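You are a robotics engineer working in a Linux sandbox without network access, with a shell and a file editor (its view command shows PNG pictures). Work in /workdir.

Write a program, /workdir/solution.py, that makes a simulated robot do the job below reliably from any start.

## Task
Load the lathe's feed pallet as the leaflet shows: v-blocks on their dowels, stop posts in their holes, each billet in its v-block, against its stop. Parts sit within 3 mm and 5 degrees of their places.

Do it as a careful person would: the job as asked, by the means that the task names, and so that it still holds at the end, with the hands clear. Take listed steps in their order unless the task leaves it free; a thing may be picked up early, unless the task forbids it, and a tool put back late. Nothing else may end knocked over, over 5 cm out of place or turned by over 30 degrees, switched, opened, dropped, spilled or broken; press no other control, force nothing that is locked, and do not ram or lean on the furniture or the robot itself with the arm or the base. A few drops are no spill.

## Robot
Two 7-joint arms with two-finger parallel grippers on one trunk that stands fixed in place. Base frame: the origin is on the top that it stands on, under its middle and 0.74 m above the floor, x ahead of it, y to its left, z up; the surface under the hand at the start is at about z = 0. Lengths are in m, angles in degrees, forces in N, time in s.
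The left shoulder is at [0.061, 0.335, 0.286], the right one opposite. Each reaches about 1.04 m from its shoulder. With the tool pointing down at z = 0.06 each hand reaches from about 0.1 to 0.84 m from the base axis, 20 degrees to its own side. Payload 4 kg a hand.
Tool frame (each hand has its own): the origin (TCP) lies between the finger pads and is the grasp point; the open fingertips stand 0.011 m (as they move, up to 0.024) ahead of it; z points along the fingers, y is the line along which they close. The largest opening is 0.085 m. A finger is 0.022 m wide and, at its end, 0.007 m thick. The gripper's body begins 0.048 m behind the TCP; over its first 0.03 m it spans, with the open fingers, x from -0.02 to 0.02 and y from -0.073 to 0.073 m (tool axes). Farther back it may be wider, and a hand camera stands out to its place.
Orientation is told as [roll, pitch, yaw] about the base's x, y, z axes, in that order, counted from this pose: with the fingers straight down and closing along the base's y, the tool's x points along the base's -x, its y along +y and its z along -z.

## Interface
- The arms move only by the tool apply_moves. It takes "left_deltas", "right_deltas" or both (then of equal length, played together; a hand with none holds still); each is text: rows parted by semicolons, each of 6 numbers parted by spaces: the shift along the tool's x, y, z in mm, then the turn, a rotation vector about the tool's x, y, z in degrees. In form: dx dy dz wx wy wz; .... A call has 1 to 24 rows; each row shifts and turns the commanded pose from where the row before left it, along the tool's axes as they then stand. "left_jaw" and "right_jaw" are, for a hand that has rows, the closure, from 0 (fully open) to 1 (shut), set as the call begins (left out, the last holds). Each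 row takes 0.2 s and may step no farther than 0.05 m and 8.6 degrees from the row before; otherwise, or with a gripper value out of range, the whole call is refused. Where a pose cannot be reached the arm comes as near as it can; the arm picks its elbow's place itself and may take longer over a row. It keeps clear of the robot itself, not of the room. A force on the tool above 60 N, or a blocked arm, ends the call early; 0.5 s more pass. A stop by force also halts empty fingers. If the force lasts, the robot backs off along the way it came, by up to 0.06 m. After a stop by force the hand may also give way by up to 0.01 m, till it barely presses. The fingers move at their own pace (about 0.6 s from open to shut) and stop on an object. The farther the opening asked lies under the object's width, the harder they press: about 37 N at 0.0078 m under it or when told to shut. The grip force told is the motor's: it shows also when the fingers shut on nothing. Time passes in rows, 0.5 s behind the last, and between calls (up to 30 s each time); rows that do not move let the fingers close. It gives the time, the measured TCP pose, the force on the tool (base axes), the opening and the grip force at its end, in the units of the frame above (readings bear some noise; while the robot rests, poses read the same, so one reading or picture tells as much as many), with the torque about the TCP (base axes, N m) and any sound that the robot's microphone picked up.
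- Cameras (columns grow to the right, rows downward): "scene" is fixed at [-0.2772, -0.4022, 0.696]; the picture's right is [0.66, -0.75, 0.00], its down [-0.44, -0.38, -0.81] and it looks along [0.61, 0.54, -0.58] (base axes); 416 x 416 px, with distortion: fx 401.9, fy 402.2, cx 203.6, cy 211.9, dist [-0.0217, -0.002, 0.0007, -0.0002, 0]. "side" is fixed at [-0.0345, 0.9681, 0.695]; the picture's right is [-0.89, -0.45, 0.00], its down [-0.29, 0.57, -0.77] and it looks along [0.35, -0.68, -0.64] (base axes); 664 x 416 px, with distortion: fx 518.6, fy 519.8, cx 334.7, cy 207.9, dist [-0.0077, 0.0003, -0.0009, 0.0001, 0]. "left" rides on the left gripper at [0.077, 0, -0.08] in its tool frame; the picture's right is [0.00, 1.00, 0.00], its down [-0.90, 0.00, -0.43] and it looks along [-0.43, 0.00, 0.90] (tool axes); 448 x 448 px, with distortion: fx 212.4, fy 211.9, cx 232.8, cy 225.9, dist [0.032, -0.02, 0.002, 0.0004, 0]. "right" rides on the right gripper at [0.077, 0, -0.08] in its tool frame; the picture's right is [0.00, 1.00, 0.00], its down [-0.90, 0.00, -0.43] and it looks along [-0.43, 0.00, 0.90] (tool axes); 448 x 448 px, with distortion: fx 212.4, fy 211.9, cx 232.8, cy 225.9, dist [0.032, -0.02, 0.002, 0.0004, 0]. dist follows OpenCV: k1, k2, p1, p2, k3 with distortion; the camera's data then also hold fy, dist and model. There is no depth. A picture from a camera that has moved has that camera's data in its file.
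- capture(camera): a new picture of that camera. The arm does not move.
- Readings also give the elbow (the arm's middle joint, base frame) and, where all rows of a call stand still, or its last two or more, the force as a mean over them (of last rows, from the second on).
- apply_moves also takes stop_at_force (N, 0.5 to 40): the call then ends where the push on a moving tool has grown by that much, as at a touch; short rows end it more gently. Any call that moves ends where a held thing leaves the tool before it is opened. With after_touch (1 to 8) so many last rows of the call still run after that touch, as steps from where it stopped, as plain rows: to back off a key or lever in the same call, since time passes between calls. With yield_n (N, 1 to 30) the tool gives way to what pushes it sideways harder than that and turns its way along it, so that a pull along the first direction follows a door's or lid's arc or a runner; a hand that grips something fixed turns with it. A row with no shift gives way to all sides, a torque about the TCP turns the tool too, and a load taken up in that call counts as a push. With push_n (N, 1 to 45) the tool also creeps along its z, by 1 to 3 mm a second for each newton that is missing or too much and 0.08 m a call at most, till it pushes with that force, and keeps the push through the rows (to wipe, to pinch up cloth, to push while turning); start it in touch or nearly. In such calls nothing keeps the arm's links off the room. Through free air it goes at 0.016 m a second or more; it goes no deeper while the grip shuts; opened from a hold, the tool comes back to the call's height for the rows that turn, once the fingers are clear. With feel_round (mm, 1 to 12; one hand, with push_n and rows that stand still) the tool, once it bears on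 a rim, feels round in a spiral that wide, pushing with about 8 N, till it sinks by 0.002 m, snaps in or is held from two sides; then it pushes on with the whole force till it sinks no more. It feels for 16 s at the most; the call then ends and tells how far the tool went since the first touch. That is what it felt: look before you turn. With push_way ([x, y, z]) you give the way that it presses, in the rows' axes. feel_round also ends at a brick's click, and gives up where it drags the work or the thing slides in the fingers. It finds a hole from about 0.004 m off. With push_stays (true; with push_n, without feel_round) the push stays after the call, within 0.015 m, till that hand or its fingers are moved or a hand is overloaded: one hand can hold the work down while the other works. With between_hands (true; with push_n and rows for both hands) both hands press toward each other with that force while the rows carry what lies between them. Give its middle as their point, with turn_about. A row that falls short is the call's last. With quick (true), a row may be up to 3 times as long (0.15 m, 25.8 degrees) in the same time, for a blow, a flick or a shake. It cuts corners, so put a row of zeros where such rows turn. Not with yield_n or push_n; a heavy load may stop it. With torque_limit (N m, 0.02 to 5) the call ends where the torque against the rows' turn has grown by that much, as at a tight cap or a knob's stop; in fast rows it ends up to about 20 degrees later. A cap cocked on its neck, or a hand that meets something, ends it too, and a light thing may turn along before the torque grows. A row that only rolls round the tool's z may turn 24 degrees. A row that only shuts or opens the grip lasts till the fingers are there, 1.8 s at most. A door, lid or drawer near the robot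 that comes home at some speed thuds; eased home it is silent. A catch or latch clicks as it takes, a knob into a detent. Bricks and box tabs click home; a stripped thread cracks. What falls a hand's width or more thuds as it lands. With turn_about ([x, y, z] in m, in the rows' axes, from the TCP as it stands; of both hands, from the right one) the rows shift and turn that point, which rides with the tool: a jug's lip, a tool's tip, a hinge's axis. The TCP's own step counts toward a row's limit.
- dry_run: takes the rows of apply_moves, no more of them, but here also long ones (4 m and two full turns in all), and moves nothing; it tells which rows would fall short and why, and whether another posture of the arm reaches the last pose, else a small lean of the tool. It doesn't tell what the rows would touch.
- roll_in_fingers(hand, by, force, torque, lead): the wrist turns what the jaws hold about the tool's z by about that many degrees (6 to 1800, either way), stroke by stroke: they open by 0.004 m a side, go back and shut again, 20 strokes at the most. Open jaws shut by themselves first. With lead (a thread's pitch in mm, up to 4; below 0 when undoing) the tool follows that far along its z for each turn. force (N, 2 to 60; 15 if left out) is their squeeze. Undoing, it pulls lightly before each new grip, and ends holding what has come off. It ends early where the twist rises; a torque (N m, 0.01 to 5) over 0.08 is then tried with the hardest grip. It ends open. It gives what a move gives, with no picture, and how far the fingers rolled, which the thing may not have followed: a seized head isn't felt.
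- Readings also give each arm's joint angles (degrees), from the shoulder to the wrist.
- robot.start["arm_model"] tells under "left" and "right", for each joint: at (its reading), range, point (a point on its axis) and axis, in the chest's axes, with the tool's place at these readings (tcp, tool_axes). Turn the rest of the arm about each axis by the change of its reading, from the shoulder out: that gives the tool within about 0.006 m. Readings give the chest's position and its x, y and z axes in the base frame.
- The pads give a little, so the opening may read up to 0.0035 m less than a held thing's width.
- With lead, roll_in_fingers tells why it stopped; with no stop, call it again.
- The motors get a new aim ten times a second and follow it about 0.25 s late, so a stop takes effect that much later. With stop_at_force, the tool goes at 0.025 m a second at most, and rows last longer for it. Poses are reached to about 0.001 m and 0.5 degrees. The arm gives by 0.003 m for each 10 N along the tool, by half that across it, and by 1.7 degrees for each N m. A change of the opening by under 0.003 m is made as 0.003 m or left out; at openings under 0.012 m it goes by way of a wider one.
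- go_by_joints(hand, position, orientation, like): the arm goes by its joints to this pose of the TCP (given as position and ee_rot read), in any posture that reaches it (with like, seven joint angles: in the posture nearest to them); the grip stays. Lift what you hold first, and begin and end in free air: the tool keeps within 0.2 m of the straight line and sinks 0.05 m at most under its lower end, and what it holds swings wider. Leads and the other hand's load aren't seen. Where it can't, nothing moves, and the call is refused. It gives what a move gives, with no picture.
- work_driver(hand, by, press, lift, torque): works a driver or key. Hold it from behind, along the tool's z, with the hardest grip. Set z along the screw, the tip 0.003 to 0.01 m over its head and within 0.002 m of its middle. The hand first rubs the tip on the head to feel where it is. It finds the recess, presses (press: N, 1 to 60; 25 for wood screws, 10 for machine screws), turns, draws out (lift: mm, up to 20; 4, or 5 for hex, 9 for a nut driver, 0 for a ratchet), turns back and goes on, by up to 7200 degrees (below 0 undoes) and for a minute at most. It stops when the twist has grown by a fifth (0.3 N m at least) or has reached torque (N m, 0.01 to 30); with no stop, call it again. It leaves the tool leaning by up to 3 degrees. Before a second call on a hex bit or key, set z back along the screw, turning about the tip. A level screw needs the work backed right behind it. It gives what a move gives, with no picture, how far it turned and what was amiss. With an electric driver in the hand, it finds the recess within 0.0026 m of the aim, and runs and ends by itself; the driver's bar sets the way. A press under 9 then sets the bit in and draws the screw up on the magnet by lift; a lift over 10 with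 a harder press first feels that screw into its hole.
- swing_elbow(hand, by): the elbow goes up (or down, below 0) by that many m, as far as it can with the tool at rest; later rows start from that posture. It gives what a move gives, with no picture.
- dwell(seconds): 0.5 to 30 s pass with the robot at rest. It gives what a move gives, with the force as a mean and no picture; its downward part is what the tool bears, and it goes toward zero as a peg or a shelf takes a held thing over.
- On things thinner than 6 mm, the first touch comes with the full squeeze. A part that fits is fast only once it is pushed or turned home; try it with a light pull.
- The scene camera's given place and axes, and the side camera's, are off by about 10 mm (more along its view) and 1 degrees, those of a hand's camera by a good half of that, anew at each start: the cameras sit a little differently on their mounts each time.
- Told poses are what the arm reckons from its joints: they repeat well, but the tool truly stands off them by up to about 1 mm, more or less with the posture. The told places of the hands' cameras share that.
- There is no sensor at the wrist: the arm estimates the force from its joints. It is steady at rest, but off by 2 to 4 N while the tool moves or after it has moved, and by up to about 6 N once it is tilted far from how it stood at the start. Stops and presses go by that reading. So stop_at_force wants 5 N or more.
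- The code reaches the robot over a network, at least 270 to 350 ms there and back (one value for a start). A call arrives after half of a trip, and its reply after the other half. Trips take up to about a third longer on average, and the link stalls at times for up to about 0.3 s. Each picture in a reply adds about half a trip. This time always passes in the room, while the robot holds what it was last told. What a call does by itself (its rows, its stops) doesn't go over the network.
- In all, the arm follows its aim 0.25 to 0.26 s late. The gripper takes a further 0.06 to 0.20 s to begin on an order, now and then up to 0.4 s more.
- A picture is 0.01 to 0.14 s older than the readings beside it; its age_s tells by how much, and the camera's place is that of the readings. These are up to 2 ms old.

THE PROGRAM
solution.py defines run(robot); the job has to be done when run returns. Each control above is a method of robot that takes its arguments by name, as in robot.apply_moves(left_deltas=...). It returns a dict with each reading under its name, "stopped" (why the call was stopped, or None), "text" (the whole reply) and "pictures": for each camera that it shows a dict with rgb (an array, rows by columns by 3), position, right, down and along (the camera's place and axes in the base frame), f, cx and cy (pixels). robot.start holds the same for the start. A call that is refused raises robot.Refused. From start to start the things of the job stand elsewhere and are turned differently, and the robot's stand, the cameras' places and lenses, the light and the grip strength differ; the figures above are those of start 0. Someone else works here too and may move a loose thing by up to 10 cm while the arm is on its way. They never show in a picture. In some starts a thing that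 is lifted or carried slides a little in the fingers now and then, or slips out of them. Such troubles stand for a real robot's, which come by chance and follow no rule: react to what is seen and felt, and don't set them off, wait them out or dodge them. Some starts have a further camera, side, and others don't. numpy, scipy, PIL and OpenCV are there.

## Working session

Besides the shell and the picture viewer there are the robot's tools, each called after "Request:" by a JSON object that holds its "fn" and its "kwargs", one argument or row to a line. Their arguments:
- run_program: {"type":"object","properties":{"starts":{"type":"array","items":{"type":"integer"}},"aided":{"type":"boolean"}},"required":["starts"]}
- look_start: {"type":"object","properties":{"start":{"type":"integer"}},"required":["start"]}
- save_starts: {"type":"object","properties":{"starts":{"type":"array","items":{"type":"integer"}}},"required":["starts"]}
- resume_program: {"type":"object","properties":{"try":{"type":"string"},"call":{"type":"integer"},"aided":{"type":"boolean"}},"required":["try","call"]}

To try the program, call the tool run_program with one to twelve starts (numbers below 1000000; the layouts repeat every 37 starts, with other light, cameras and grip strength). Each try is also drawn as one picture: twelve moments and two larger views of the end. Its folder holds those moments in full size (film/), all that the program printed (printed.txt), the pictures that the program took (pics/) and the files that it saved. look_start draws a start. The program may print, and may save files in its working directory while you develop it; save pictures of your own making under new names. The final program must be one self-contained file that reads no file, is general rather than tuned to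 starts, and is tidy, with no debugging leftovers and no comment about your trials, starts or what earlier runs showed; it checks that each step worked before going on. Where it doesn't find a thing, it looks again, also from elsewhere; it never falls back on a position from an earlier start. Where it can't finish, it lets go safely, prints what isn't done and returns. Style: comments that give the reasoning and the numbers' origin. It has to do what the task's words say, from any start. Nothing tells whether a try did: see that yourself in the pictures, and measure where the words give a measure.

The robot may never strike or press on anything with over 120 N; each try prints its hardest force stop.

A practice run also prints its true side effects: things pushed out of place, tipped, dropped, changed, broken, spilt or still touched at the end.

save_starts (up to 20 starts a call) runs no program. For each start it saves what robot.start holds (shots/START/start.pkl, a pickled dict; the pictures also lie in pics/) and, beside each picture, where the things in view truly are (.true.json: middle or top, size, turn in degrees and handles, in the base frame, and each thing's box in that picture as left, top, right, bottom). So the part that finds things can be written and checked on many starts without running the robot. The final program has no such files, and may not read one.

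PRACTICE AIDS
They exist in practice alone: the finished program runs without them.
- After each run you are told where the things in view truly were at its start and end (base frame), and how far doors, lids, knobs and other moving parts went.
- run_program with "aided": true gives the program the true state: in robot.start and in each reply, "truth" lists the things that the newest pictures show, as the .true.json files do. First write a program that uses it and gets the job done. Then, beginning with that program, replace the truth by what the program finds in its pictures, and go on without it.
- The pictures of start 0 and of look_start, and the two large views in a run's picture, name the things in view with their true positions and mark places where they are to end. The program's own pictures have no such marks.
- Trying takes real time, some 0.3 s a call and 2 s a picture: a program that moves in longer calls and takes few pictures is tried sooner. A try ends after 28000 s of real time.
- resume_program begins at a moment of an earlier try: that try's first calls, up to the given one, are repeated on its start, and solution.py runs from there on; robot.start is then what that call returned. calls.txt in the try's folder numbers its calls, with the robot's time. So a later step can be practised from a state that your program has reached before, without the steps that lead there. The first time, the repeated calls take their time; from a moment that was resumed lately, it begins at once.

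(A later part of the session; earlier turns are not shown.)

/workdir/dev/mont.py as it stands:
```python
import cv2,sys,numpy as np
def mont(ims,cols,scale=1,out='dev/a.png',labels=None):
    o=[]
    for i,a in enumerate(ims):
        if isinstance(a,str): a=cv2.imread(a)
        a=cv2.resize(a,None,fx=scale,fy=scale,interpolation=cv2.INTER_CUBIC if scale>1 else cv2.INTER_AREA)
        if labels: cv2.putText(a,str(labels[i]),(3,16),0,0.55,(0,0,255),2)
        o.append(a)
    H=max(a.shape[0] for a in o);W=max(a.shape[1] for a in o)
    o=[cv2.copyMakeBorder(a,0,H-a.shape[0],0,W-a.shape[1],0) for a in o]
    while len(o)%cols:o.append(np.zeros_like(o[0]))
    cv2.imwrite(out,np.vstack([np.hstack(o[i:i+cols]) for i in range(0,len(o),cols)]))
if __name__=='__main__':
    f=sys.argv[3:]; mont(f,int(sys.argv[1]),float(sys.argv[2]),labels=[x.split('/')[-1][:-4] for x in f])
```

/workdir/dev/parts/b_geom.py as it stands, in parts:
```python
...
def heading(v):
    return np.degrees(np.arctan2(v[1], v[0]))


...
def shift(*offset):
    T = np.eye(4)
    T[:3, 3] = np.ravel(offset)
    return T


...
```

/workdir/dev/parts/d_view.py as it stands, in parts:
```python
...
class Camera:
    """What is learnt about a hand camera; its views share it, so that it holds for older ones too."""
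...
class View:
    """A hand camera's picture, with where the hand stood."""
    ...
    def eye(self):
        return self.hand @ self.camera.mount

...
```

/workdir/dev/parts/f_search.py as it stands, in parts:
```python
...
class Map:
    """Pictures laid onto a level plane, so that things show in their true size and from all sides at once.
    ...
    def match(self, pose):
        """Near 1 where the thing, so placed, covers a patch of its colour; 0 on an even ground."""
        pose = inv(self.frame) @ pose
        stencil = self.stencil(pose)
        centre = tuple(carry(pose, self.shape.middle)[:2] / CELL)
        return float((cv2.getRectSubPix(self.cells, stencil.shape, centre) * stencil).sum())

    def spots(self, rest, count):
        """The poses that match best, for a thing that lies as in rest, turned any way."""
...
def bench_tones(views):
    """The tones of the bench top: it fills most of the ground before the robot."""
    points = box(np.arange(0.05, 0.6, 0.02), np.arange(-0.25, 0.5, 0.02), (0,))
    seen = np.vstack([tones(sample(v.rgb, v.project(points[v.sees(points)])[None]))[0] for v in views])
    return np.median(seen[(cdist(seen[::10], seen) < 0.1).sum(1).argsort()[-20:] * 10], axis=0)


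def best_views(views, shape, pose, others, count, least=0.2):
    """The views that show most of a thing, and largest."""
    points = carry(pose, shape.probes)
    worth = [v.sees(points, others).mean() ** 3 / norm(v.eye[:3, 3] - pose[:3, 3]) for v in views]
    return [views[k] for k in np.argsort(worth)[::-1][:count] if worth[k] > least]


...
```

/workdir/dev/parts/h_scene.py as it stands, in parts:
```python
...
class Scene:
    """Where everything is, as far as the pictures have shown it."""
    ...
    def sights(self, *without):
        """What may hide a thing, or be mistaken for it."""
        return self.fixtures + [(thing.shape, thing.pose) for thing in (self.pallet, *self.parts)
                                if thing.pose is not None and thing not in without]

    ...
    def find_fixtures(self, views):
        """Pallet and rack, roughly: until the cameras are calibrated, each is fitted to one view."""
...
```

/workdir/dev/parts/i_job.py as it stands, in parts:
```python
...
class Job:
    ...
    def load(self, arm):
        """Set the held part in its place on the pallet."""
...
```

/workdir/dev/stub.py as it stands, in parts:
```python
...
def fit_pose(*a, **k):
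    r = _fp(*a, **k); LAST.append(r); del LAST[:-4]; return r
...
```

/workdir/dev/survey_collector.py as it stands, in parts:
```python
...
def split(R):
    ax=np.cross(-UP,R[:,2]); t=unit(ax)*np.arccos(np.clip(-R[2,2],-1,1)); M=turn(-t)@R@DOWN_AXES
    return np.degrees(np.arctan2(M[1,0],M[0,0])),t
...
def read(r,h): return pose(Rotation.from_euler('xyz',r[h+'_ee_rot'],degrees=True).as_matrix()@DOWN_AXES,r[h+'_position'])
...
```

```bash
cd /workdir && cat dev/parts/i_job.py
```

```text
# ------------------------------------------------------------------- the job

# Views of the bench from well over the leaflet's top (0.26), as polar poses of the left hand.
SURVEY = [(0.34, -7, 0.40, 0, 0, 27), (0.33, 2, 0.40, -10, 0, 98),
          (0.23, -28, 0.38, 5, -9, 208), (0.44, -40, 0.36, 14, 5, 290)]
WIDER = [(0.50, -30, 0.38, 0, -10, 180), (0.52, 0, 0.38, 0, -10, 90), (0.36, 0, 0.38, 0, 0, 270)]
TOUCH = 8           # a force that is surely a touch: the reading drifts by up to 4 N in a move
TRIES = 10          # of looking for or fetching one part, before the job is given up


def mirrored(side, polar):
    s = MIRROR[side]
    return np.multiply(polar, (1, s, 1, s, 1, s)) + (0, 0, 0, 0, 0, 180 - 180 * s)


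def same_grip(a, b):
    """Whether two grips, each a side and a tool pose, are nearly the same."""
    return a[0] == b[0] and np.less(apart(a[1], b[1]), (0.025, 20)).all()


class Job:
    def __init__(self, robot):
        self.scene = Scene()
        self.arms = {side: Arm(robot, side) for side in SHOULDER}
        self.working = None         # the arm that has the bench; the other one is parked

    # ---- getting about

    def way(self, arm, goal, gap=None):
        other = self.arms[OTHER[arm.side]]
        return route(arm, goal, self.scene.obstacles() + arm_body(other.side, other.pose), max(arm.gap, gap or 0))

    def travel(self, arm, goal, gap=None):
        poses = self.way(arm, goal, gap)
        if poses is None:
            raise Trouble(f"no clear way for the {arm.side} hand")
        # The elbow drifts outward as the arm goes.  Where it could meet the wall, it is put back every few rows.
        wary = self.scene.beside_wall(arm.side)
        rows = 4 if wary else len(poses) + 1
        for first in range(0, len(poses) + 1, rows):
            if not arm.follow((poses + [goal])[first:first + rows], gap):
                raise Trouble(f"the {arm.side} hand was {arm.stopped}")
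            if wary:
                arm.raise_elbow()
        arm.aim = arm.pose
        if apart(arm.pose, goal)[0] > 0.03:
            raise Trouble(f"the {arm.side} hand fell short")
        arm.reach(goal, 0.006)

    def park(self, arm):
        self.travel(arm, self.scene.parking(arm.side), OPEN)

    def use(self, side):
        if self.working not in (None, self.arms[side]):
            self.park(self.working)
        self.working = self.arms[side]
        return self.working

    def look_at(self, point, height, spin, sides=SHOULDER):
        """A view of a point of the bench, from a height or as near above it as there is room; or None."""
        def dislike(side):
            return abs(norm((point - SHOULDER[side])[:2]) - 0.45) + 0.1 * (self.arms[side] is not self.working)

        for extra, side in itertools.product((0, 0.08, 0.18), sorted(sides, key=dislike)):
            goal = pointing(side, point, height + extra, spin)
            obstacles = self.scene.barriers(side)
            if (strain(side, goal) < 0.9 and clearance(hand_points(goal, OPEN), obstacles) > 0.02
                    and clearance(link_points(side, goal), obstacles, 0.1) > 0.08):
                with suppress(Trouble):
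                    self.travel(self.use(side), goal, OPEN)
                    return self.working.look()
        return None

    # ---- finding things

    def survey(self, stops):
        """Views from high up, where no knowledge of the bench is needed."""
        views = []
        for side, arm in self.arms.items():
            for stop in stops:
                arm.follow(polar_path(side, [to_polar(side, arm.aim), mirrored(side, stop)], 0.04))
                arm.line(arm.aim)
                views.append(arm.look())
            arm.follow(polar_path(side, [to_polar(side, arm.aim), np.array((0.32, 0, 0.40, 0, 0, 180))], 0.04))
        return views

    def calibrate(self, side):
        """Find where a camera sits on its hand, from views of the pallet's rings from three sides."""
        arm, pallet = self.arms[side], self.scene.pallet
        views = []
        for stops in (((0.20, 180), (0.13, 280), (0.12, 180), (0.13, 80)), ((0.16, 130), (0.16, 230))):
            views += filter(None, [self.look_at(pallet.pose[:3, 3], *stop, [side]) for stop in stops])
            for flip in (0, 180) if len(views) > 2 else ():
                mount, pose, support = fit_mount(views, pallet.shape, pallet.pose @ turn(flip * Z))
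                if support > 0.7:
                    arm.camera.mount, pallet.pose = mount, pose
                    return views
        raise Trouble(f"the {side} camera could not be calibrated on the pallet")

    def begin(self):
        for side, arm in self.arms.items():
            first = from_polar(side, mirrored(side, SURVEY[0]))
            arm.line(shift(first[:3, 3] - arm.aim[:3, 3]) @ arm.aim, 0.04)
            arm.swing(first)
        views = self.survey(SURVEY)
        for arm in self.arms.values():
            arm.camera.bench = bench_tones([view for view in views if view.camera is arm.camera])
        if not self.scene.find_fixtures(views):
            views += self.survey(WIDER)
            if not self.scene.find_fixtures(views):
                raise Trouble("the pallet or the post rack was not found")
        self.working = self.arms["left"]
        for side in ("right", "left"):
            views += self.calibrate(side)
        self.scene.refine_fixtures(views)
        for part in self.scene.missing():
            self.scene.find(part, views, self.scene.bench)

    def hunt(self, part):
        """Look for a part round where it was last seen, then all over the bench."""
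        scene, views = self.scene, []
        if part.last_seen is not None:
            point, part.fallen = part.last_seen * (1, 1, 0), True
            spins = np.array([290, 180, 70]) + 15 * (part.tries % 3 - 1)    # never quite the same views twice
            views += filter(None, [self.look_at(point, 0.16, spin) for spin in spins])
            if views and scene.find(part, views, (shift(point), 0.22, 0.22)):
                return
        for point in scene.grid(0.3, 0.15):
            views += filter(None, [self.look_at(point, 0.25, 180)])
            if views and scene.find(part, views, scene.bench):
                return
        raise Trouble(f"the {part.name} was not found")

    # ---- fetching

    def plan(self, part, begun=None):
        """The best Move for bringing a part nearer its place.  One that is begun is kept unless much worse."""
        def handicap(side, T):
            arm = self.arms[side]
            change = 0.3 + 0.2 if arm is not self.working else 0.002 * apart(arm.aim, T)[1]
            anew = 4 if begun and not same_grip((begun.side, begun.tool), (side, T)) else 0
            return change + anew + 3 * sum(same_grip(failure, (side, T)) for failure in part.failures)

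        scene = self.scene
        obstacles = {side: scene.barriers(side, part) for side in SHOULDER}
        best = best_move(part, part.pose, [(0, scene.seat(part))], obstacles, handicap)
        if best.cost > 9:       # so awkward that it may be better to set it down and take it anew
            detour = best_move(part, part.pose, scene.spare_seats(part), obstacles, handicap, best.cost - 5)
            best = detour._replace(cost=detour.cost + 5, aside=True) if detour.side else best
        if best.cost > 24:      # there is no grip, or each has failed
            drag = best_drag(part, obstacles, handicap)
            best = drag._replace(cost=24) if drag.side else best
        return best

    def peek(self, arm, T):
        """A pose over a grip and to one side, so that this view and the next give a part's height."""
        def room(U):
            return clearance(hand_points(U, OPEN), self.scene.obstacles(), 0.03) - 0.02 * strain(arm.side, U) ** 2

        best = max((backed(shift(y * T[:3, 1]) @ T, 0.09) for y in (-0.07, 0.07)), key=room)
        return next((U for U in (best, backed(T, 0.09)) if room(U) > 0.012), backed(T, HOVER))

    def approach(self, part, plan):
        """Bring the open fingers over a part, measuring it on the way.  Returns the plan as it then stands."""
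        scene = self.scene
        for _ in range(4):
            if not plan.side:
                break
            side, T, opening = plan.side, plan.tool, plan.opening
            arm, views = self.use(side), []
            for stop, gap in ((self.peek(arm, T), OPEN), (backed(T, 0.04), opening)):
                part.failures.append((side, T))     # till it proves to be within reach
                self.travel(arm, stop, gap)
                part.failures.pop()
                views.append(arm.look())
                scene.check_round(T[:3, 3], views[-1], part)
                there = scene.check(part, views[-1])
                if not there:
                    break
            if part.pose is None:
                raise Trouble(f"the {part.name} is not where it was")
            if there:
                scene.measure(part, views)
            plan = self.plan(part, plan if there else None)
            if there and same_grip((plan.side, plan.tool), (side, T)):
                return plan
        scene.lose(part)        # so that it is looked at afresh
        raise Trouble(f"there is no way to take the {part.name}")

    def go_down(self, part, plan):
        """Bring the fingers down round a part, or onto it."""
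        arm, T = self.working, plan.tool
        self.travel(arm, backed(T, 0.028), plan.opening)
        arm.reach(backed(T, 0.028), 0.001)
        arm.line(T, 0.005, stop_at_force=TOUCH)
        if apart(arm.pose, T)[0] > 0.0035:
            raise Trouble(f"the fingers did not get down at the {part.name}")

    def drag(self, part, way):
        """Press on a part and draw it along: the pads hold on it better than it does on the bench."""
        arm, start = self.working, self.working.aim
        path = [start] * 4 + [shift(k * way) @ start for k in np.linspace(0, 1, 20)]
        arm.follow(path, push_n=12, push_way=(-start[2, :3]).tolist())      # 12: the reading may be 6 N off
        arm.aim = arm.pose
        part.pose = shift(*(arm.pose - start)[:2, 3], 0) @ part.pose
        self.scene.lose(part)
        arm.line(backed(arm.aim, HOVER))

    def take(self, part, plan):
        """Grip a part and lift it."""
        arm, grip, width, opening = self.working, inv(plan.tool) @ part.pose, plan.width, plan.opening
        arm.fingers(0)
        if not width - 0.004 < arm.gap < width + 0.002:     # the pads give by up to 3.5 mm
            felt = arm.gap
            arm.fingers(opening)
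            if isinstance(part, Billet) and self.scene.tell_apart(part, felt):
                raise Trouble(f"what looked like the {part.name} is another")
            self.scene.lose(part)
            raise Trouble(f"the fingers did not close on the {part.name} as they should")
        grip[[0, 2], 3] = (inv(arm.pose) @ part.pose)[[0, 2], 3]    # the pads centre it and square it
        arm.load, arm.grip, arm.width = part, grip, width
        part.held, part.last_rest, part.pose = True, part.pose, None
        start = arm.aim
        # Slowly at first: it may have to come out of a hole or off its dowels.
        if not arm.follow([raised(start, h) for h in (0.004, 0.008, 0.013, 0.02, 0.03, 0.045, HOVER)]):
            raise Trouble(f"lifting the {part.name}, the hand was {arm.stopped}")

    # ---- setting down

    def measure_load(self, arm, view):
        """Where the part sits in the fingers now: its weight may have drawn it down the pads, or tipped it."""
        part = arm.load
        if not arm.holding():
            raise Trouble(f"the {part.name} has slipped out")
        axes = view.hand @ turn(angle_about(Z, -view.hand[2, :3] * (1, 0, 1), Y) * Y)       # z down the pads
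        (pose, support), wide = (fit_pose([view], part.shape, view.hand @ arm.grip,
                                          (0.0007, 0.0005, slide, 0.7, tilt, 0.7), axes=axes)
                                 for slide, tilt in ((0.001, 2), (0.007, 7)))
        if wide[1] > support + 0.05:
            pose, support = wide
        if support > 0.4:
            arm.grip = inv(view.hand) @ pose

    def choose_seat(self, arm, seats):
        """The plan's margin may be used up by now: a fingertip that touches down first does no harm."""
        obstacles = self.scene.barriers(arm.side)
        seat = best_put(arm.side, arm.load, arm.grip, arm.width, seats, obstacles, least=-0.002)[1]
        if seat is None:
            raise Trouble(f"held as it is, the {arm.load.name} cannot be set down there")
        return seat

    def release(self, arm, seat):
        """Let go of the part and draw back.  Returns a view of it."""
        part, start = arm.load, arm.aim
        arm.fingers(min(arm.width + 0.008, OPEN))
        arm.load, part.held, part.fallen, part.pose = None, False, False, part.normal(seat)
        arm.follow([backed(start, h) for h in (0.005, 0.012, 0.02, 0.03, 0.04, 0.04)])
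        view = arm.look()
        arm.line(backed(start, HOVER))
        return view

    def set_aside(self, arm):
        """Set the held part down on a free patch of the bench."""
        seats = self.scene.spare_seats(arm.load)
        while not self.way(arm, raised((seat := self.choose_seat(arm, seats)) @ inv(arm.grip), HOVER)):
            seats = [option for option in seats if apart(option[1], seat)[0] > 0.07]
        self.travel(arm, raised(seat @ inv(arm.grip), HOVER))
        self.measure_load(arm, arm.look())
        arm.reach(raised(seat @ inv(arm.grip), 0.012))
        arm.line(raised(seat @ inv(arm.grip), -0.003), 0.003, stop_at_force=TOUCH)
        self.release(arm, seat)

    def load(self, arm):
        """Set the held part in its place on the pallet."""
        part, scene = arm.load, self.scene
        short = -0.005 if isinstance(part, Billet) else 0   # a billet goes down well clear of its stop

        def tool(height):
            return scene.pallet.pose @ shift(0, short, height) @ place @ inv(arm.grip)

        def measure():
            view = arm.look()
            self.measure_load(arm, view)
            if not scene.check_pallet(view, [(part.shape, view.hand @ arm.grip)]):
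                raise Trouble("the pallet is not where it was")

        def is_stuck():
            return arm.holding() and arm.pose[2, 3] - tool(0)[2, 3] > 0.004

        for attempt in range(4):
            place = inv(scene.pallet.pose) @ self.choose_seat(arm, [(0, scene.seat(part))])
            self.travel(arm, tool(HOVER))
            measure()
            if not np.less(apart(arm.pose, tool(HOVER)), (0.010, 6)).all():
                continue        # the part has slid or the pallet was moved: the way down is planned anew
            arm.reach(tool(part.lead + 0.008))
            measure()
            arm.reach(tool(part.lead + 0.003), 0.0005)
            arm.line(tool(-0.005), 0.003, stop_at_force=TOUCH)
            if is_stuck():
                for _ in range(5):
                    if is_stuck():
                        arm.settle(tool(-0.003)[2, 3])
                if is_stuck() and attempt:
                    arm.feel_in()
                self.measure_load(arm, arm.look())      # the pressing may only have pushed it up the pads
            if arm.holding() and not is_stuck():
                break
            arm.line(raised(arm.pose, HOVER), 0.01)
        else:
            raise Trouble(f"the {part.name} does not go into its place")
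        if short:
            self.slide_home(arm)
        view = self.release(arm, scene.pallet.pose @ place)
        scene.check_pallet(view)
        part.done = scene.seated(part, [view])

    def slide_home(self, arm):
        """Slide a billet along its groove till it just touches the stop, which a push would tip in its hole."""
        scene, part = self.scene, arm.load
        arm.line(raised(arm.pose, 0.0003))      # pressed into the groove, it would lag behind
        for _ in range(3):
            view = arm.look()
            scene.check_pallet(view, [(part.shape, view.hand @ arm.grip)])
            felt = -(inv(scene.seat(part)) @ view.hand @ arm.grip)[2, 3]
            seen, support = scene.stop_gap(part, [view], felt)
            gap = seen if support > 0.4 else felt
            if gap < 0.0004:
                return
            arm.line(shift((gap + 0.0001) * scene.pallet.pose[:3, 1]) @ arm.aim, 0.002)

    # ---- the whole

    def recover(self):
        """After a trouble: get the hand clear, and set down or account for what it held."""
        arm = self.working
        part = arm.load
        if part and not arm.holding():
            part.held, part.last_seen, arm.load = False, carry(arm.pose @ arm.grip, part.shape.middle), None
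        arm.aim = arm.pose
        if self.scene.beside_wall(arm.side):
            arm.raise_elbow()
        rise = 0.12 - hand_points(arm.pose, arm.gap)[:, 2].min()
        if rise > 0:
            arm.line(raised(arm.aim, rise) if arm.load else backed(arm.aim, rise), 0.01)
        if arm.load:
            self.set_aside(arm)

    def advance(self, parts):
        """Deal with one of the parts of a step: the first that is easy to take, or else the easiest.

        One that has fallen may lie in the others' way, and so comes first while there is hope.
        """
        plans = []
        for part in sorted(parts, key=lambda part: part.pose is not None and not part.fallen):
            if part.pose is None:
                part.tries += 1
                self.hunt(part)
            plans.append((self.plan(part), part))
            if plans[-1][0].cost < 3 or part.fallen and part.tries < TRIES / 2:
                break
        plan, part = min(plans, key=lambda option: option[0].cost)
        part.tries += 1
        plan = self.approach(part, plan)
        part.failures.append((plan.side, plan.tool))        # till the part is up
        self.go_down(part, plan)
        if plan.drag is not None:
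            return self.drag(part, plan.drag)
        self.take(part, plan)
        part.failures.pop()
        return self.set_aside(self.working) if plan.aside else self.load(self.working)

    def inspect(self):
        """Look the loaded pallet over; what has been nudged is done again."""
        scene = self.scene
        for stations in ((0, 1), (2, 3, 4)):
            point = carry(scene.pallet.pose, np.array([PITCH * (np.mean(stations) - 2), 0.02, 0]))
            views = list(filter(None, [self.look_at(point, 0.13, spin) for spin in (240, 120)]))
            for part in scene.parts:
                if part.done and part.station in stations and not isinstance(part, Block):
                    # Part and pallet are measured in the same picture, so that the camera's own error drops out.
                    clear = best_views(views, part.shape, part.pose, scene.sights(part), 1, 0.6)
                    if clear and scene.check_pallet(clear[0]):
                        part.done = scene.seated(part, clear)

    def work(self):
        parts = self.scene.parts
        while todo := [part for part in parts if not part.done]:
            if max(part.tries for part in todo) >= TRIES:
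                return
            try:
                if self.working.load:
                    todo[0].tries += 1
                    self.recover()
                self.advance([part for part in todo if part.step == todo[0].step])
                if all(part.done for part in parts):
                    self.inspect()
            except Trouble as trouble:
                print(f"Trouble: {trouble}.")
                with suppress(Trouble):
                    self.recover()

    def finish(self):
        """Leave the hands empty and clear."""
        arm = self.working
        if arm and arm.load:
            arm.line(raised(arm.aim, -arm.aim[2, 3]), 0.01, stop_at_force=TOUCH)
            self.release(arm, arm.pose @ arm.grip)
        if arm:
            self.park(arm)


def run(robot):
    job = Job(robot)
    try:
        job.begin()
        job.work()
    except (Trouble, robot.Refused) as trouble:
        print(f"Giving up: {trouble}.")
    with suppress(Trouble):
        job.finish()
    left = [part.name for part in job.scene.parts if not part.done]
    print("Not done: " + ", ".join(left) if left else "The pallet is loaded.")
```

```bash
cd /workdir && ls runs/027_start1012 runs/027_start1012/pics | head -60; cat runs/027_start1012/calls.txt | head -60; cat dev/stub.py; cat dev/rec.py; cat dev/lib.py
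```

```text
runs/027_start1012:
calls.txt
film
film.png
pics
printed.txt
solution.py

runs/027_start1012/pics:
000_left.json
000_left.png
000_right.json
000_right.png
000_scene.json
000_scene.png
000_side.json
000_side.png
009_left.json
009_left.png
013_left.json
013_left.png
016_left.json
016_left.png
020_left.json
020_left.png
025_right.json
025_right.png
029_right.json
029_right.png
033_right.json
033_right.png
037_right.json
037_right.png
042_left.json
042_left.png
046_left.json
046_left.png
051_left.json
051_left.png
056_right.json
056_right.png
060_right.json
060_right.png
065_right.json
065_right.png
1 2.1 s apply_moves
2 4.3 s go_by_joints
3 6.3 s apply_moves
4 10.7 s go_by_joints
5 11.7 s apply_moves
6 12.9 s apply_moves
7 13.2 s capture
8 16.6 s apply_moves
9 17.8 s apply_moves
10 18.1 s capture
11 21.6 s apply_moves
12 22.8 s apply_moves
13 23.1 s capture
14 26.5 s apply_moves
15 27.7 s apply_moves
16 28.0 s capture
17 31.2 s apply_moves
18 32.2 s apply_moves
19 33.4 s apply_moves
20 33.7 s capture
21 37.1 s apply_moves
22 38.4 s apply_moves
23 38.7 s capture
24 42.1 s apply_moves
25 43.4 s apply_moves
26 43.7 s capture
27 46.9 s apply_moves
28 48.1 s apply_moves
29 48.4 s capture
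30 51.5 s apply_moves
31 55.6 s apply_moves
32 56.8 s apply_moves
33 57.1 s capture
34 59.9 s apply_moves
35 61.1 s apply_moves
36 61.5 s capture
37 67.4 s apply_moves
38 68.7 s apply_moves
39 69.9 s apply_moves
40 70.2 s capture
41 73.8 s apply_moves
42 76.6 s apply_moves
43 77.8 s apply_moves
44 78.1 s capture
45 80.9 s apply_moves
46 82.1 s apply_moves
47 82.4 s capture
48 88.2 s apply_moves
49 89.4 s apply_moves
50 90.6 s apply_moves
51 90.9 s capture
52 94.5 s apply_moves


# ---- DEV OVERLAY
import pickle, traceback, sys, time as _time
class Rec:
    def __init__(s, r):
        s.r = r; s.start = r.start; s.Refused = r.Refused; s.calls = []; s.truth = r.start.get('truth'); s.time = 0; s.known = {}
    def __getattr__(s, n):
        def f(**k):
            rep = getattr(s.r, n)(**k)
            s.calls.append((n, k, {a: ({c: {x: y for x, y in p.items() if x != 'rgb'} for c, p in b.items()} if a == 'pictures' and b else b) for a, b in rep.items()}))
            if rep.get('truth'): s.truth = rep['truth']
            s.time = rep.get('time', s.time)
            if rep.get('stopped') and 'as much as was asked' not in rep['stopped']: say('STOP', rep['stopped'][:300])
            snd = [l for l in (rep.get('text') or '').split('\n') if 'sound' in l.lower() or 'heard' in l.lower()]
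            if snd: say('SOUND', snd[0][:150])
            return rep
        return f
def f3(v, k=1000): return '(' + ' '.join('%.1f' % (x * k) for x in v) + ')'
def say(*a): print('%d %.0fs' % (len(REC.calls), REC.time), *a, file=LOGF, flush=True)
def terr(th, pose):
    ts = [t for t in REC.truth or [] if th.name[:6] in t['name']]
    if pose is None or not ts: return ''
    c = carry(pose, th.shape.middle); t = min(ts, key=lambda t: norm(np.array(t['centre']) - c))
    return 'err' + f3(c - np.array(t['centre'])) + ' tilt %s' % t.get('tilt')
def hook(cls, name, after=None, before=None):
    old = getattr(cls, name)
    def new(self, *a, **k):
        st = before(self, *a, **k) if before else None
        r = old(self, *a, **k)
        if after: after(self, r, st, *a, **k)
        return r
    setattr(cls, name, new)
_fp = fit_pose; LAST = []
def fit_pose(*a, **k):
    r = _fp(*a, **k); LAST.append(r); del LAST[:-4]; return r
_fm = fit_mount
def fit_mount(*a, **k):
    r = _fm(*a, **k); say('mount %.2f' % r[2], f3(twist(inv(CAMERA) @ r[0])[:3])); STATE['mounts'].append(r[0]); return r
_se = search
def search(th, *a, **k):
    r = _se(th, *a, **k); say('search', th.name, '%.2f' % r[0], 'None' if r[1] is None else f3(carry(r[1], th.shape.middle)) + ' up' + f3(r[1][2, :3], 1), terr(th, r[1])); return r
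def moved(th, a, b): return 'moved' + f3(carry(b, th.shape.middle) - carry(a, th.shape.middle)) + '%.1fdeg' % apart(a, b)[1]
hook(Scene, 'refit', lambda s, r, st, p, *a: say('refit', p.name, '%.2f' % r, moved(p, st, LAST[-1][0]), terr(p, LAST[-1][0])), lambda s, p, *a: p.pose)
hook(Scene, 'check_pallet', lambda s, r, st, *a: say('pallet %.2f' % LAST[-1][1], moved(s.pallet, st, LAST[-1][0]), terr(s.pallet, s.pallet.pose)), lambda s, *a: s.pallet.pose)
hook(Job, 'measure_load', lambda s, r, st, arm, v: say('inhand', arm.load.name, '%.2f/%.2f' % (LAST[-2][1], LAST[-1][1]), moved(arm.load, st, arm.grip), terr(arm.load, v.hand @ arm.grip), 'gap %.1f' % (arm.gap * 1e3)), lambda s, arm, v: arm.grip)
hook(Job, 'plan', lambda s, r, st, p, *a: say('plan', p.name, '%.2f' % r[0], *((r[1], to_polar(r[1], r[2]).round(2).tolist(), r[3:]) if r[0] < np.inf else ())))
hook(Scene, 'seated', lambda s, r, st, p, v: say('SEATED' if r else 'NOT SEATED', p.name, '%.1fmm %.1fdeg' % (p.offset(s.seat(p))[0] * 1e3, p.offset(s.seat(p))[1])))
hook(Scene, 'stop_gap', lambda s, r, st, p, v, g: say('stopgap', p.name, 'guess %.1f seen %.1f sup %.2f' % (g * 1e3, r[0] * 1e3, r[1]), terr(p, LAST[-1][0])))
hook(Scene, 'check', lambda s, r, st, p, v: r or say('GONE', p.name))
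hook(Arm, 'feel_in', lambda s, r, st: say('FEEL', f3(s.pose[:3, 3] - st[:3, 3]), REC.calls[-1][2]['text'][:0], s.stopped), lambda s: s.pose)
def _true(s, r, st, arm, v):
    ts = [t for t in REC.truth or [] if arm.load.name[:6] in t['name']]
    if ts:
        c = carry(v.hand @ arm.grip0, arm.load.shape.middle); t = min(ts, key=lambda t: norm(t['centre'] - c)); d = t['centre'] - c
        if norm(d) > .002: say('TRUESLIDE', arm.load.name, 'world', f3(d), 'tool', f3(d @ v.hand[:3, :3]), 'tilt', t['tilt'], 'foot/top', t['foot_top_z'])
hook(Job, 'measure_load', _true)
hook(Job, 'take', lambda s, r, st, *a: setattr(s.working, 'grip0', s.working.grip.copy()))
hook(Arm, 'fingers', lambda s, r, st, g: g == 0 and say('shut gap %.1f' % (s.gap * 1e3), 'F', f3(REC.calls[-1][2][s.side + '_ft_force'], 1), REC.calls[-1][2].get(s.side + '_grasp_force')))
def _line(s, r, st, goal, *a, **k):
    if k.get('stop_at_force'): say('guarded', 'free' if r else 'touch', 'off', f3(s.pose[:3, 3] - goal[:3, 3]), '%.1fdeg' % apart(s.pose, goal)[1], 'F', f3(REC.calls[-1][2][s.side + '_ft_force'], 1))
hook(Arm, 'line', _line)
hook(Job, 'inspect', None, lambda s: say('INSPECT'))
hook(Job, 'hunt', None, lambda s, p: say('HUNT', p.name))
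hook(Job, 'drag', None, lambda s, p, w: say('DRAG', p.name, f3(w)))
hook(Job, 'set_aside', None, lambda s, a: say('ASIDE', a.load.name))
_ti = Trouble.__init__
def _trouble(s, *a): Exception.__init__(s, *a); say('TROUBLE', *a)
Trouble.__init__ = _trouble
def snap(job, tag, part):
    S = job.scene
    STATE['snaps'].append(dict(call=len(REC.calls), tag=tag, part=S.parts.index(part), pallet=S.pallet.pose, rack=S.rack.pose, leaflets=[T for s, T in S.fixtures if s is LEAFLET],
        parts=[(p.pose, p.done, p.held, list(p.failures)) for p in S.parts], side=job.working.side, grip=job.working.grip, grip0=getattr(job.working, 'grip0', None), width=job.working.width))
_ji = Job.__init__
def _jinit(s, r): _ji(s, r); globals()['JOB'] = s
Job.__init__ = _jinit
hook(Job, 'measure_load', None, lambda s, arm, v: snap(s, 'inhand', arm.load))
hook(Job, 'plan', None, lambda s, p, *a: snap(s, 'plan', p))
hook(Job, 'hunt', None, lambda s, p: snap(s, 'hunt', p))
hook(Scene, 'seated', None, lambda s, p, v: snap(JOB, 'seated', p))
hook(Scene, 'refit', None, lambda s, p, *a: snap(JOB, 'refit', p))
_run = run; STATE = {'mounts': [], 'snaps': []}
def run(robot):
    global REC, LOGF
    REC = Rec(robot); LOGF = open('log.txt', 'w'); t0 = _time.process_time()
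    try: _run(REC)
    except Exception: traceback.print_exc(file=sys.stdout); traceback.print_exc(file=LOGF)
    say('cpu %.0f' % (_time.process_time() - t0))
    pickle.dump(REC.calls, open('calls.pkl', 'wb')); pickle.dump(STATE, open('state.pkl', 'wb'))
exec(open('/workdir/dev/lib.py').read())
np.set_printoptions(suppress=True,precision=2,linewidth=160)
class Run:
    def __init__(s,run):
        s.d=glob.glob(f'/workdir/runs/{run}')[0]; s.C=pickle.load(open(s.d+'/calls.pkl','rb'))
        s.caps=[i+1 for i,c in enumerate(s.C) if c[0]=='capture']
        fs=sorted((f for f in glob.glob(s.d+'/pics/*.png') if '/000_' not in f),key=lambda f:int(f.split('/')[-1].split('_')[0]))
        s.file=dict(zip(s.caps,fs)); s.M={h:Camera() for h in('left','right')}
        st=pickle.load(open(s.d+'/state.pkl','rb')); s.M['right'].mount,s.M['left'].mount=st['mounts'][0],st['mounts'][-1]
        s.log=open(s.d+'/log.txt').read().split('\n')
        for h in s.M: s.M[h].bench=bench_tones([v for v in map(s.view,s.caps[:8]) if v.side==h])
    def picture(s,i):
        n,k,r=s.C[i-1]; side=k['camera']; p=dict(r['pictures'][side]); p['rgb']=cv2.imread(s.file[i])[...,::-1]
        gap=next((c[2][side+'_finger_gap'] for c in s.C[i-2::-1] if side+'_finger_gap' in c[2]),.085)
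        return p,gap,side,r.get('truth')
    def view(s,i):
        p,gap,side,t=s.picture(i); v=View(p,gap,s.M[side]); v.side=side; v.truth=t; v.i=i; v.gap=gap; return v
    def cap(s,i): return max(c for c in s.caps if c<=i)
    def show(s,idx,cols=4,sc=1): mont([s.file[s.cap(i)] for i in idx],cols,sc,labels=idx)
def near(v,name,pt=None):
    ts=[t for t in v.truth if name in t['name']]
    pt=carry(v.hand,np.array([0,0,.03])) if pt is None else pt
    return min(ts,key=lambda t:norm(np.array(t['centre'])-pt))
def cpose(t,shape):
    T=tpose(t); return shift(np.array(t['centre'])-carry(T,shape.middle))@T
def scene_of(R):
    """Scene as begin() would have it, from the recorded views."""
    f=R.d+'/scene.pkl'; S=Scene()
    if not glob.glob(f):
        n=int([l for l in R.log if ' mount ' in l][-1].split()[0])
        V=[R.view(i) for i in R.caps if i<=n]
        assert S.find_fixtures(V[:8])
        S.pallet.pose=max((fit_pose(V[8:],S.pallet.shape,S.pallet.pose@turn(a*Z),(.005,.005,.001,0,0,1)) for a in (0,180)),key=lambda r:r[1])[0]
        S.refine_fixtures(V)
        for p in S.missing(): S.find(p,V,S.bench)
        pickle.dump((S.pallet.pose,S.rack.pose,[T for s,T in S.fixtures if s is LEAFLET],[p.pose for p in S.parts]),open(f,'wb'))
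    S.pallet.pose,S.rack.pose,L,P=pickle.load(open(f,'rb')); S.furnish(L)
    for p,T in zip(S.parts,P): p.pose=T
    return S
class Fake:
    def __init__(s,R,i):
        s.start={}
        for c in R.C[:i]: s.start.update(c[2])
def arm_at(R,i,side):
    a=Arm(Fake(R,i),side); a.camera=R.M[side]; return a
def snaps(R,tag=None): return [s for s in pickle.load(open(R.d+'/state.pkl','rb'))['snaps'] if tag in (None,s['tag'])]
_S=[]
def restore(s):
    if not _S: _S.append(Scene())
    S=_S[0]; S.pallet.pose,S.rack.pose=s['pallet'],s['rack']; S.furnish(s['leaflets'])
    for p,q in zip(S.parts,s['parts']): p.pose,p.done,p.held,p.failures=q
    return S,S.parts[s['part']]
import glob,pickle,sys,json,time
sys.path.insert(0,'/workdir/dev')
from mont import mont
for _f in sorted(glob.glob('/workdir/dev/parts/*.py')): exec(compile(open(_f).read(),_f,'exec'))
def draw(view,items,sc=3,crop=True,others=(),pad=14):
    im=cv2.resize(view.rgb[...,::-1].clip(0,255).astype(np.uint8),None,fx=sc,fy=sc,interpolation=cv2.INTER_CUBIC); alls=[]
    for shape,T in items:
        eye=carry(inv(T),view.eye[:3,3]); e=shape.outline(eye)[:,:3] if len(shape.edges) else shape.skin
        e=e[~shape.hides(eye,e,-0.0005)]; p=carry(T,e)
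        if len(shape.edges): p=p[view.sees(p,others)]
        uv=view.project(p); alls.append(uv)
        for u,v in (uv+.5)*sc-.5:
            if abs(u)<9999 and abs(v)<9999: cv2.circle(im,(int(round(u)),int(round(v))),1,(255,0,255),-1)
    if crop:
        uv=np.vstack(alls)
        if len(uv):
            a=np.clip(uv.min(0)-pad,0,440).astype(int)*sc; b=np.clip(uv.max(0)+pad,8,448).astype(int)*sc; im=im[a[1]:b[1],a[0]:b[0]]
    return im
def truth(s):
    T={}
    for f in glob.glob(f'/workdir/shots/{s}/pics/*.true.json'):
        for t in json.load(open(f))['things']: T[(t['name'],tuple(t['centre']))]=t
    return list(T.values())
def tpose(t):
    c=np.array(t['centre']); n=t['name']
    if 'billet' in n: return shift(c)@turn(t['yaw']*Z)@turn(90*Y)
    if 'post' in n: return shift(c[0],c[1],t['foot_top_z'][0]+SPIGOT)
    return shift(c[0],c[1],t['foot_top_z'][0])@turn(t['yaw']*Z)
```

```bash
cd /workdir && cat dev/mont.py && python3 -c "
import sys,glob; sys.path.insert(0,'dev')
from mont import mont
fs=sorted(f for f in glob.glob('runs/027_start1012/pics/*.png') if '000_' not in f)
mont(fs[:8],4,1)
" && ls -la dev/*.png /tmp/*.png | head
```

```text
import cv2,sys,numpy as np
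def mont(ims,cols,scale=1,out='dev/a.png',labels=None):
    o=[]
    for i,a in enumerate(ims):
        if isinstance(a,str): a=cv2.imread(a)
        a=cv2.resize(a,None,fx=scale,fy=scale,interpolation=cv2.INTER_CUBIC if scale>1 else cv2.INTER_AREA)
        if labels: cv2.putText(a,str(labels[i]),(3,16),0,0.55,(0,0,255),2)
        o.append(a)
    H=max(a.shape[0] for a in o);W=max(a.shape[1] for a in o)
    o=[cv2.copyMakeBorder(a,0,H-a.shape[0],0,W-a.shape[1],0) for a in o]
    while len(o)%cols:o.append(np.zeros_like(o[0]))
    cv2.imwrite(out,np.vstack([np.hstack(o[i:i+cols]) for i in range(0,len(o),cols)]))
if __name__=='__main__':
    f=sys.argv[3:]; mont(f,int(sys.argv[1]),float(sys.argv[2]),labels=[x.split('/')[-1][:-4] for x in f])
-rw-r--r-- 1 agent agent  190363 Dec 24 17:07 /tmp/i0.png
-rw-r--r-- 1 agent agent  179982 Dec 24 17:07 /tmp/i1.png
-rw-r--r-- 1 agent agent  194139 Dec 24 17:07 /tmp/i2.png
-rw-r--r-- 1 agent agent  160853 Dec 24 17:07 /tmp/i3.png
-rw-r--r-- 1 agent agent  127014 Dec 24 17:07 /tmp/i4.png
-rw-r--r-- 1 agent agent  136434 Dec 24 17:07 /tmp/i5.png
-rw-r--r-- 1 agent agent 2506486 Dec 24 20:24 dev/a.png
-rw-r--r-- 1 agent agent   77757 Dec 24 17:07 dev/b.png
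-rw-r--r-- 1 agent agent 4643978 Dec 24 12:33 dev/side0.png
-rw-r--r-- 1 agent agent 4795240 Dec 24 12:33 dev/side1.png
```

View /workdir/dev/a.png

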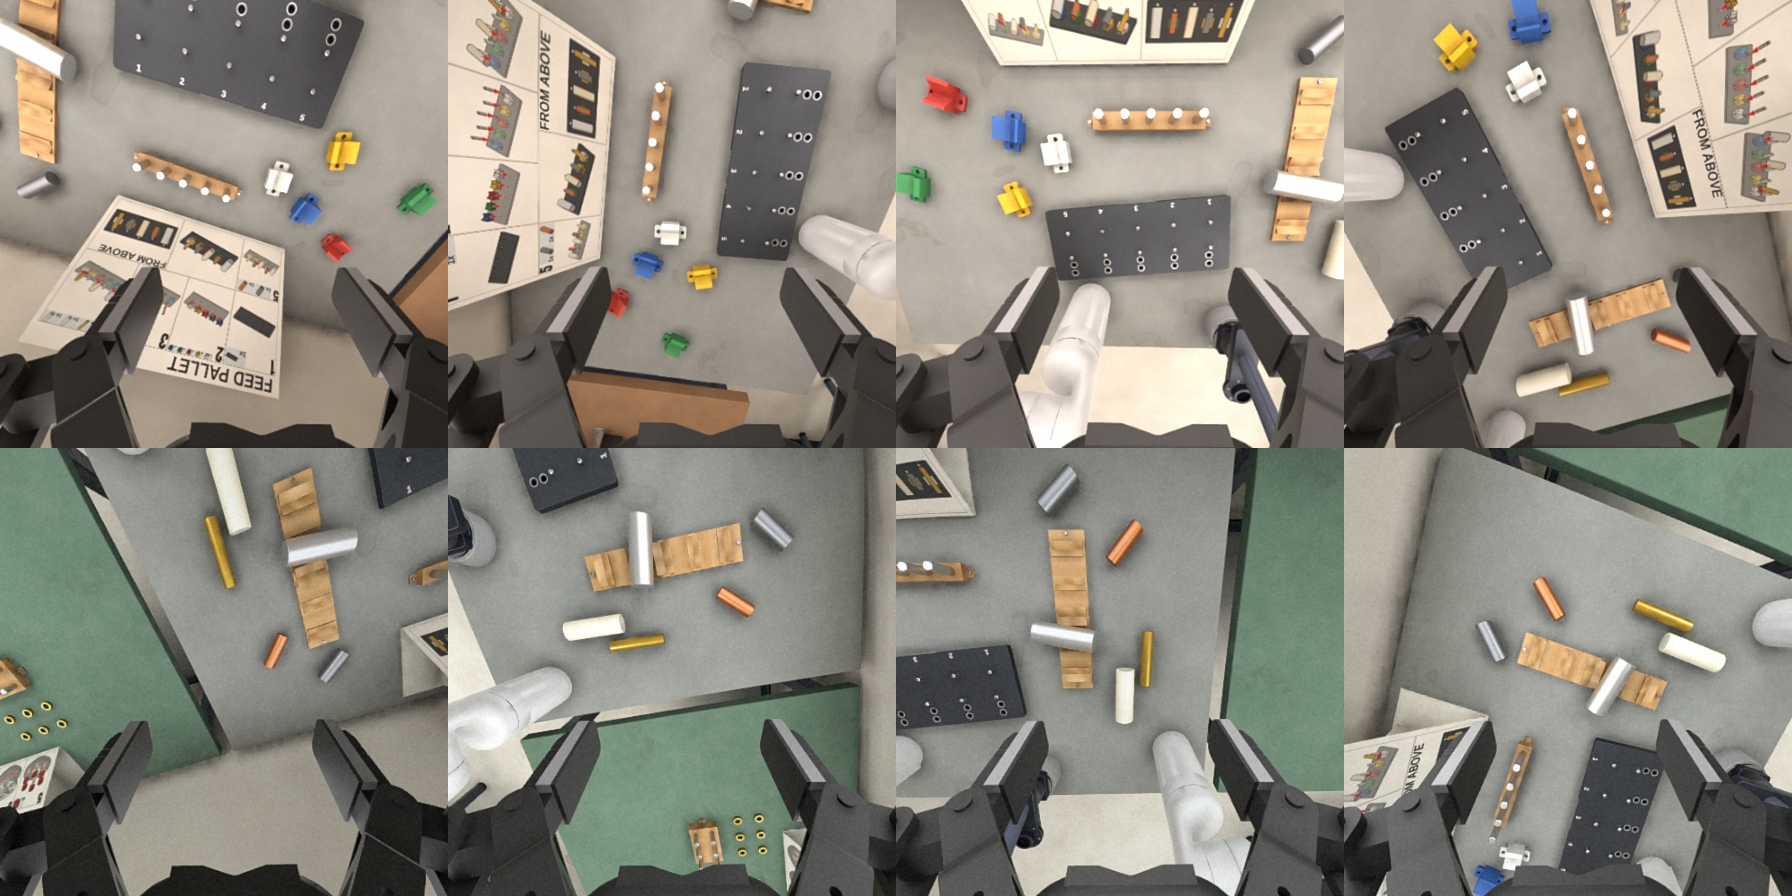

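```bash
cd /workdir && cat runs/027_start1012/pics/009_left.json; cat > dev/pics.py <<'EOF'
exec(open('/workdir/dev/lib.py').read())
np.set_printoptions(suppress=True,precision=3,linewidth=160)
class Pics:
    """Views of any run, from its pics folder alone (fingers taken as open)."""
    def __init__(s,run,n=None):
        s.d=glob.glob(f'/workdir/runs/{run}')[0]
        s.fs=sorted((f for f in glob.glob(s.d+'/pics/*.png') if '/000_' not in f),key=lambda f:int(f.split('/')[-1].split('_')[0]))
        s.M={h:Camera() for h in('left','right')}
        V=[s.view(i) for i in range(8)]
        for h in s.M: s.M[h].bench=bench_tones([v for v in V if v.side==h])
    def view(s,i,gap=.085):
        f=s.fs[i]; p=json.load(open(f[:-4]+'.json')); p['rgb']=cv2.imread(f)[...,::-1]
        if 'f' not in p: p['f']=p['fx']
        side=f[:-4].split('_')[-1]; v=View(p,gap,s.M[side]); v.side=side; v.file=f; return v
EOF
cat > dev/x.py <<'EOF'
exec(open('/workdir/dev/pics.py').read())
P=Pics('027_start1012'); print(P.M['left'].bench,P.M['right'].bench)
V=[P.view(i) for i in range(8)]
S=Scene()
area = (shift(0.35, 0, 0), 0.65, 0.75)
ims=[]
for thing in (S.pallet,S.rack):
    g=Map(thing,V,area,thing.shape.middle[2],S.sights()); ims.append(cv2.cvtColor((g.cells*255).astype(np.uint8),cv2.COLOR_GRAY2BGR))
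    for spot in g.spots(np.eye(4),3):
        near=best_views(V,thing.shape,spot,S.sights(),1)
        print(thing.name,spot[:3,3],heading(spot[:3,0]),g.match(spot),[V.index(v) for v in near])
        if near:
            pose,sup=fit_pose(near,thing.shape,spot,(0.006, 0.006, 0.008, 0.5, 0.5, 2),S.sights()); print('   ',pose[:3,3],sup,g.match(pose))
print(S.find_fixtures(V),S.pallet.pose,S.rack.pose)
mont(ims,2,2)
EOF
python3 dev/x.py
```

```text
{"position": [0.3252, 0.2616, 0.4798], "right": [-0.3475, 0.9377, -0.0003], "down": [0.8442, 0.313, 0.435], "along": [0.408, 0.1509, -0.9005], "f": 212.4, "cx": 232.8, "cy": 225.9, "fy": 211.9, "dist": [0.032, -0.02, 0.002, 0.0004, 0], "model": "radial", "age_s": 0.015}[0.042 0.067 5.115] [-0.008  0.035  5.023]
pallet [0.22  0.206 0.   ] 96.00000000000001 0.5715568595694414 [1]
    [0.213 0.205 0.011] 0.7674792543094819 0.5181822340156704
post rack [0.46  0.198 0.   ] 0.0 0.47653740797974287 [3]
    [0.477 0.2   0.007] 0.8415900762429765 0.2424413275109584
post rack [ 0.456 -0.126  0.   ] 88.0 0.4080551177540528 [7]
    [ 0.455 -0.127 -0.005] 0.47880900023109985 0.40454416116474645
post rack [ 0.464 -0.094  0.   ] 92.0 0.4025173579657406 [7]
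    [ 0.473 -0.091  0.001] 0.3852045630453454 0.353237207516527
False [[-0.095 -0.996  0.     0.213]
 [ 0.996 -0.095  0.     0.205]
 [ 0.     0.     1.     0.   ]
 [ 0.     0.     0.     1.   ]] None
```

```bash
cd /workdir && ls runs/027_start1016/pics/*.png | wc -l; python3 -c "
import sys,glob; sys.path.insert(0,'dev')
from mont import mont
fs=sorted((f for f in glob.glob('runs/027_start1016/pics/*.png') if '/000_' not in f),key=lambda f:int(f.split('/')[-1].split('_')[0]))
idx=list(range(0,4))+list(range(36,56))
mont([fs[i] for i in idx],6,0.7,labels=idx)
"
```

```text
76
```

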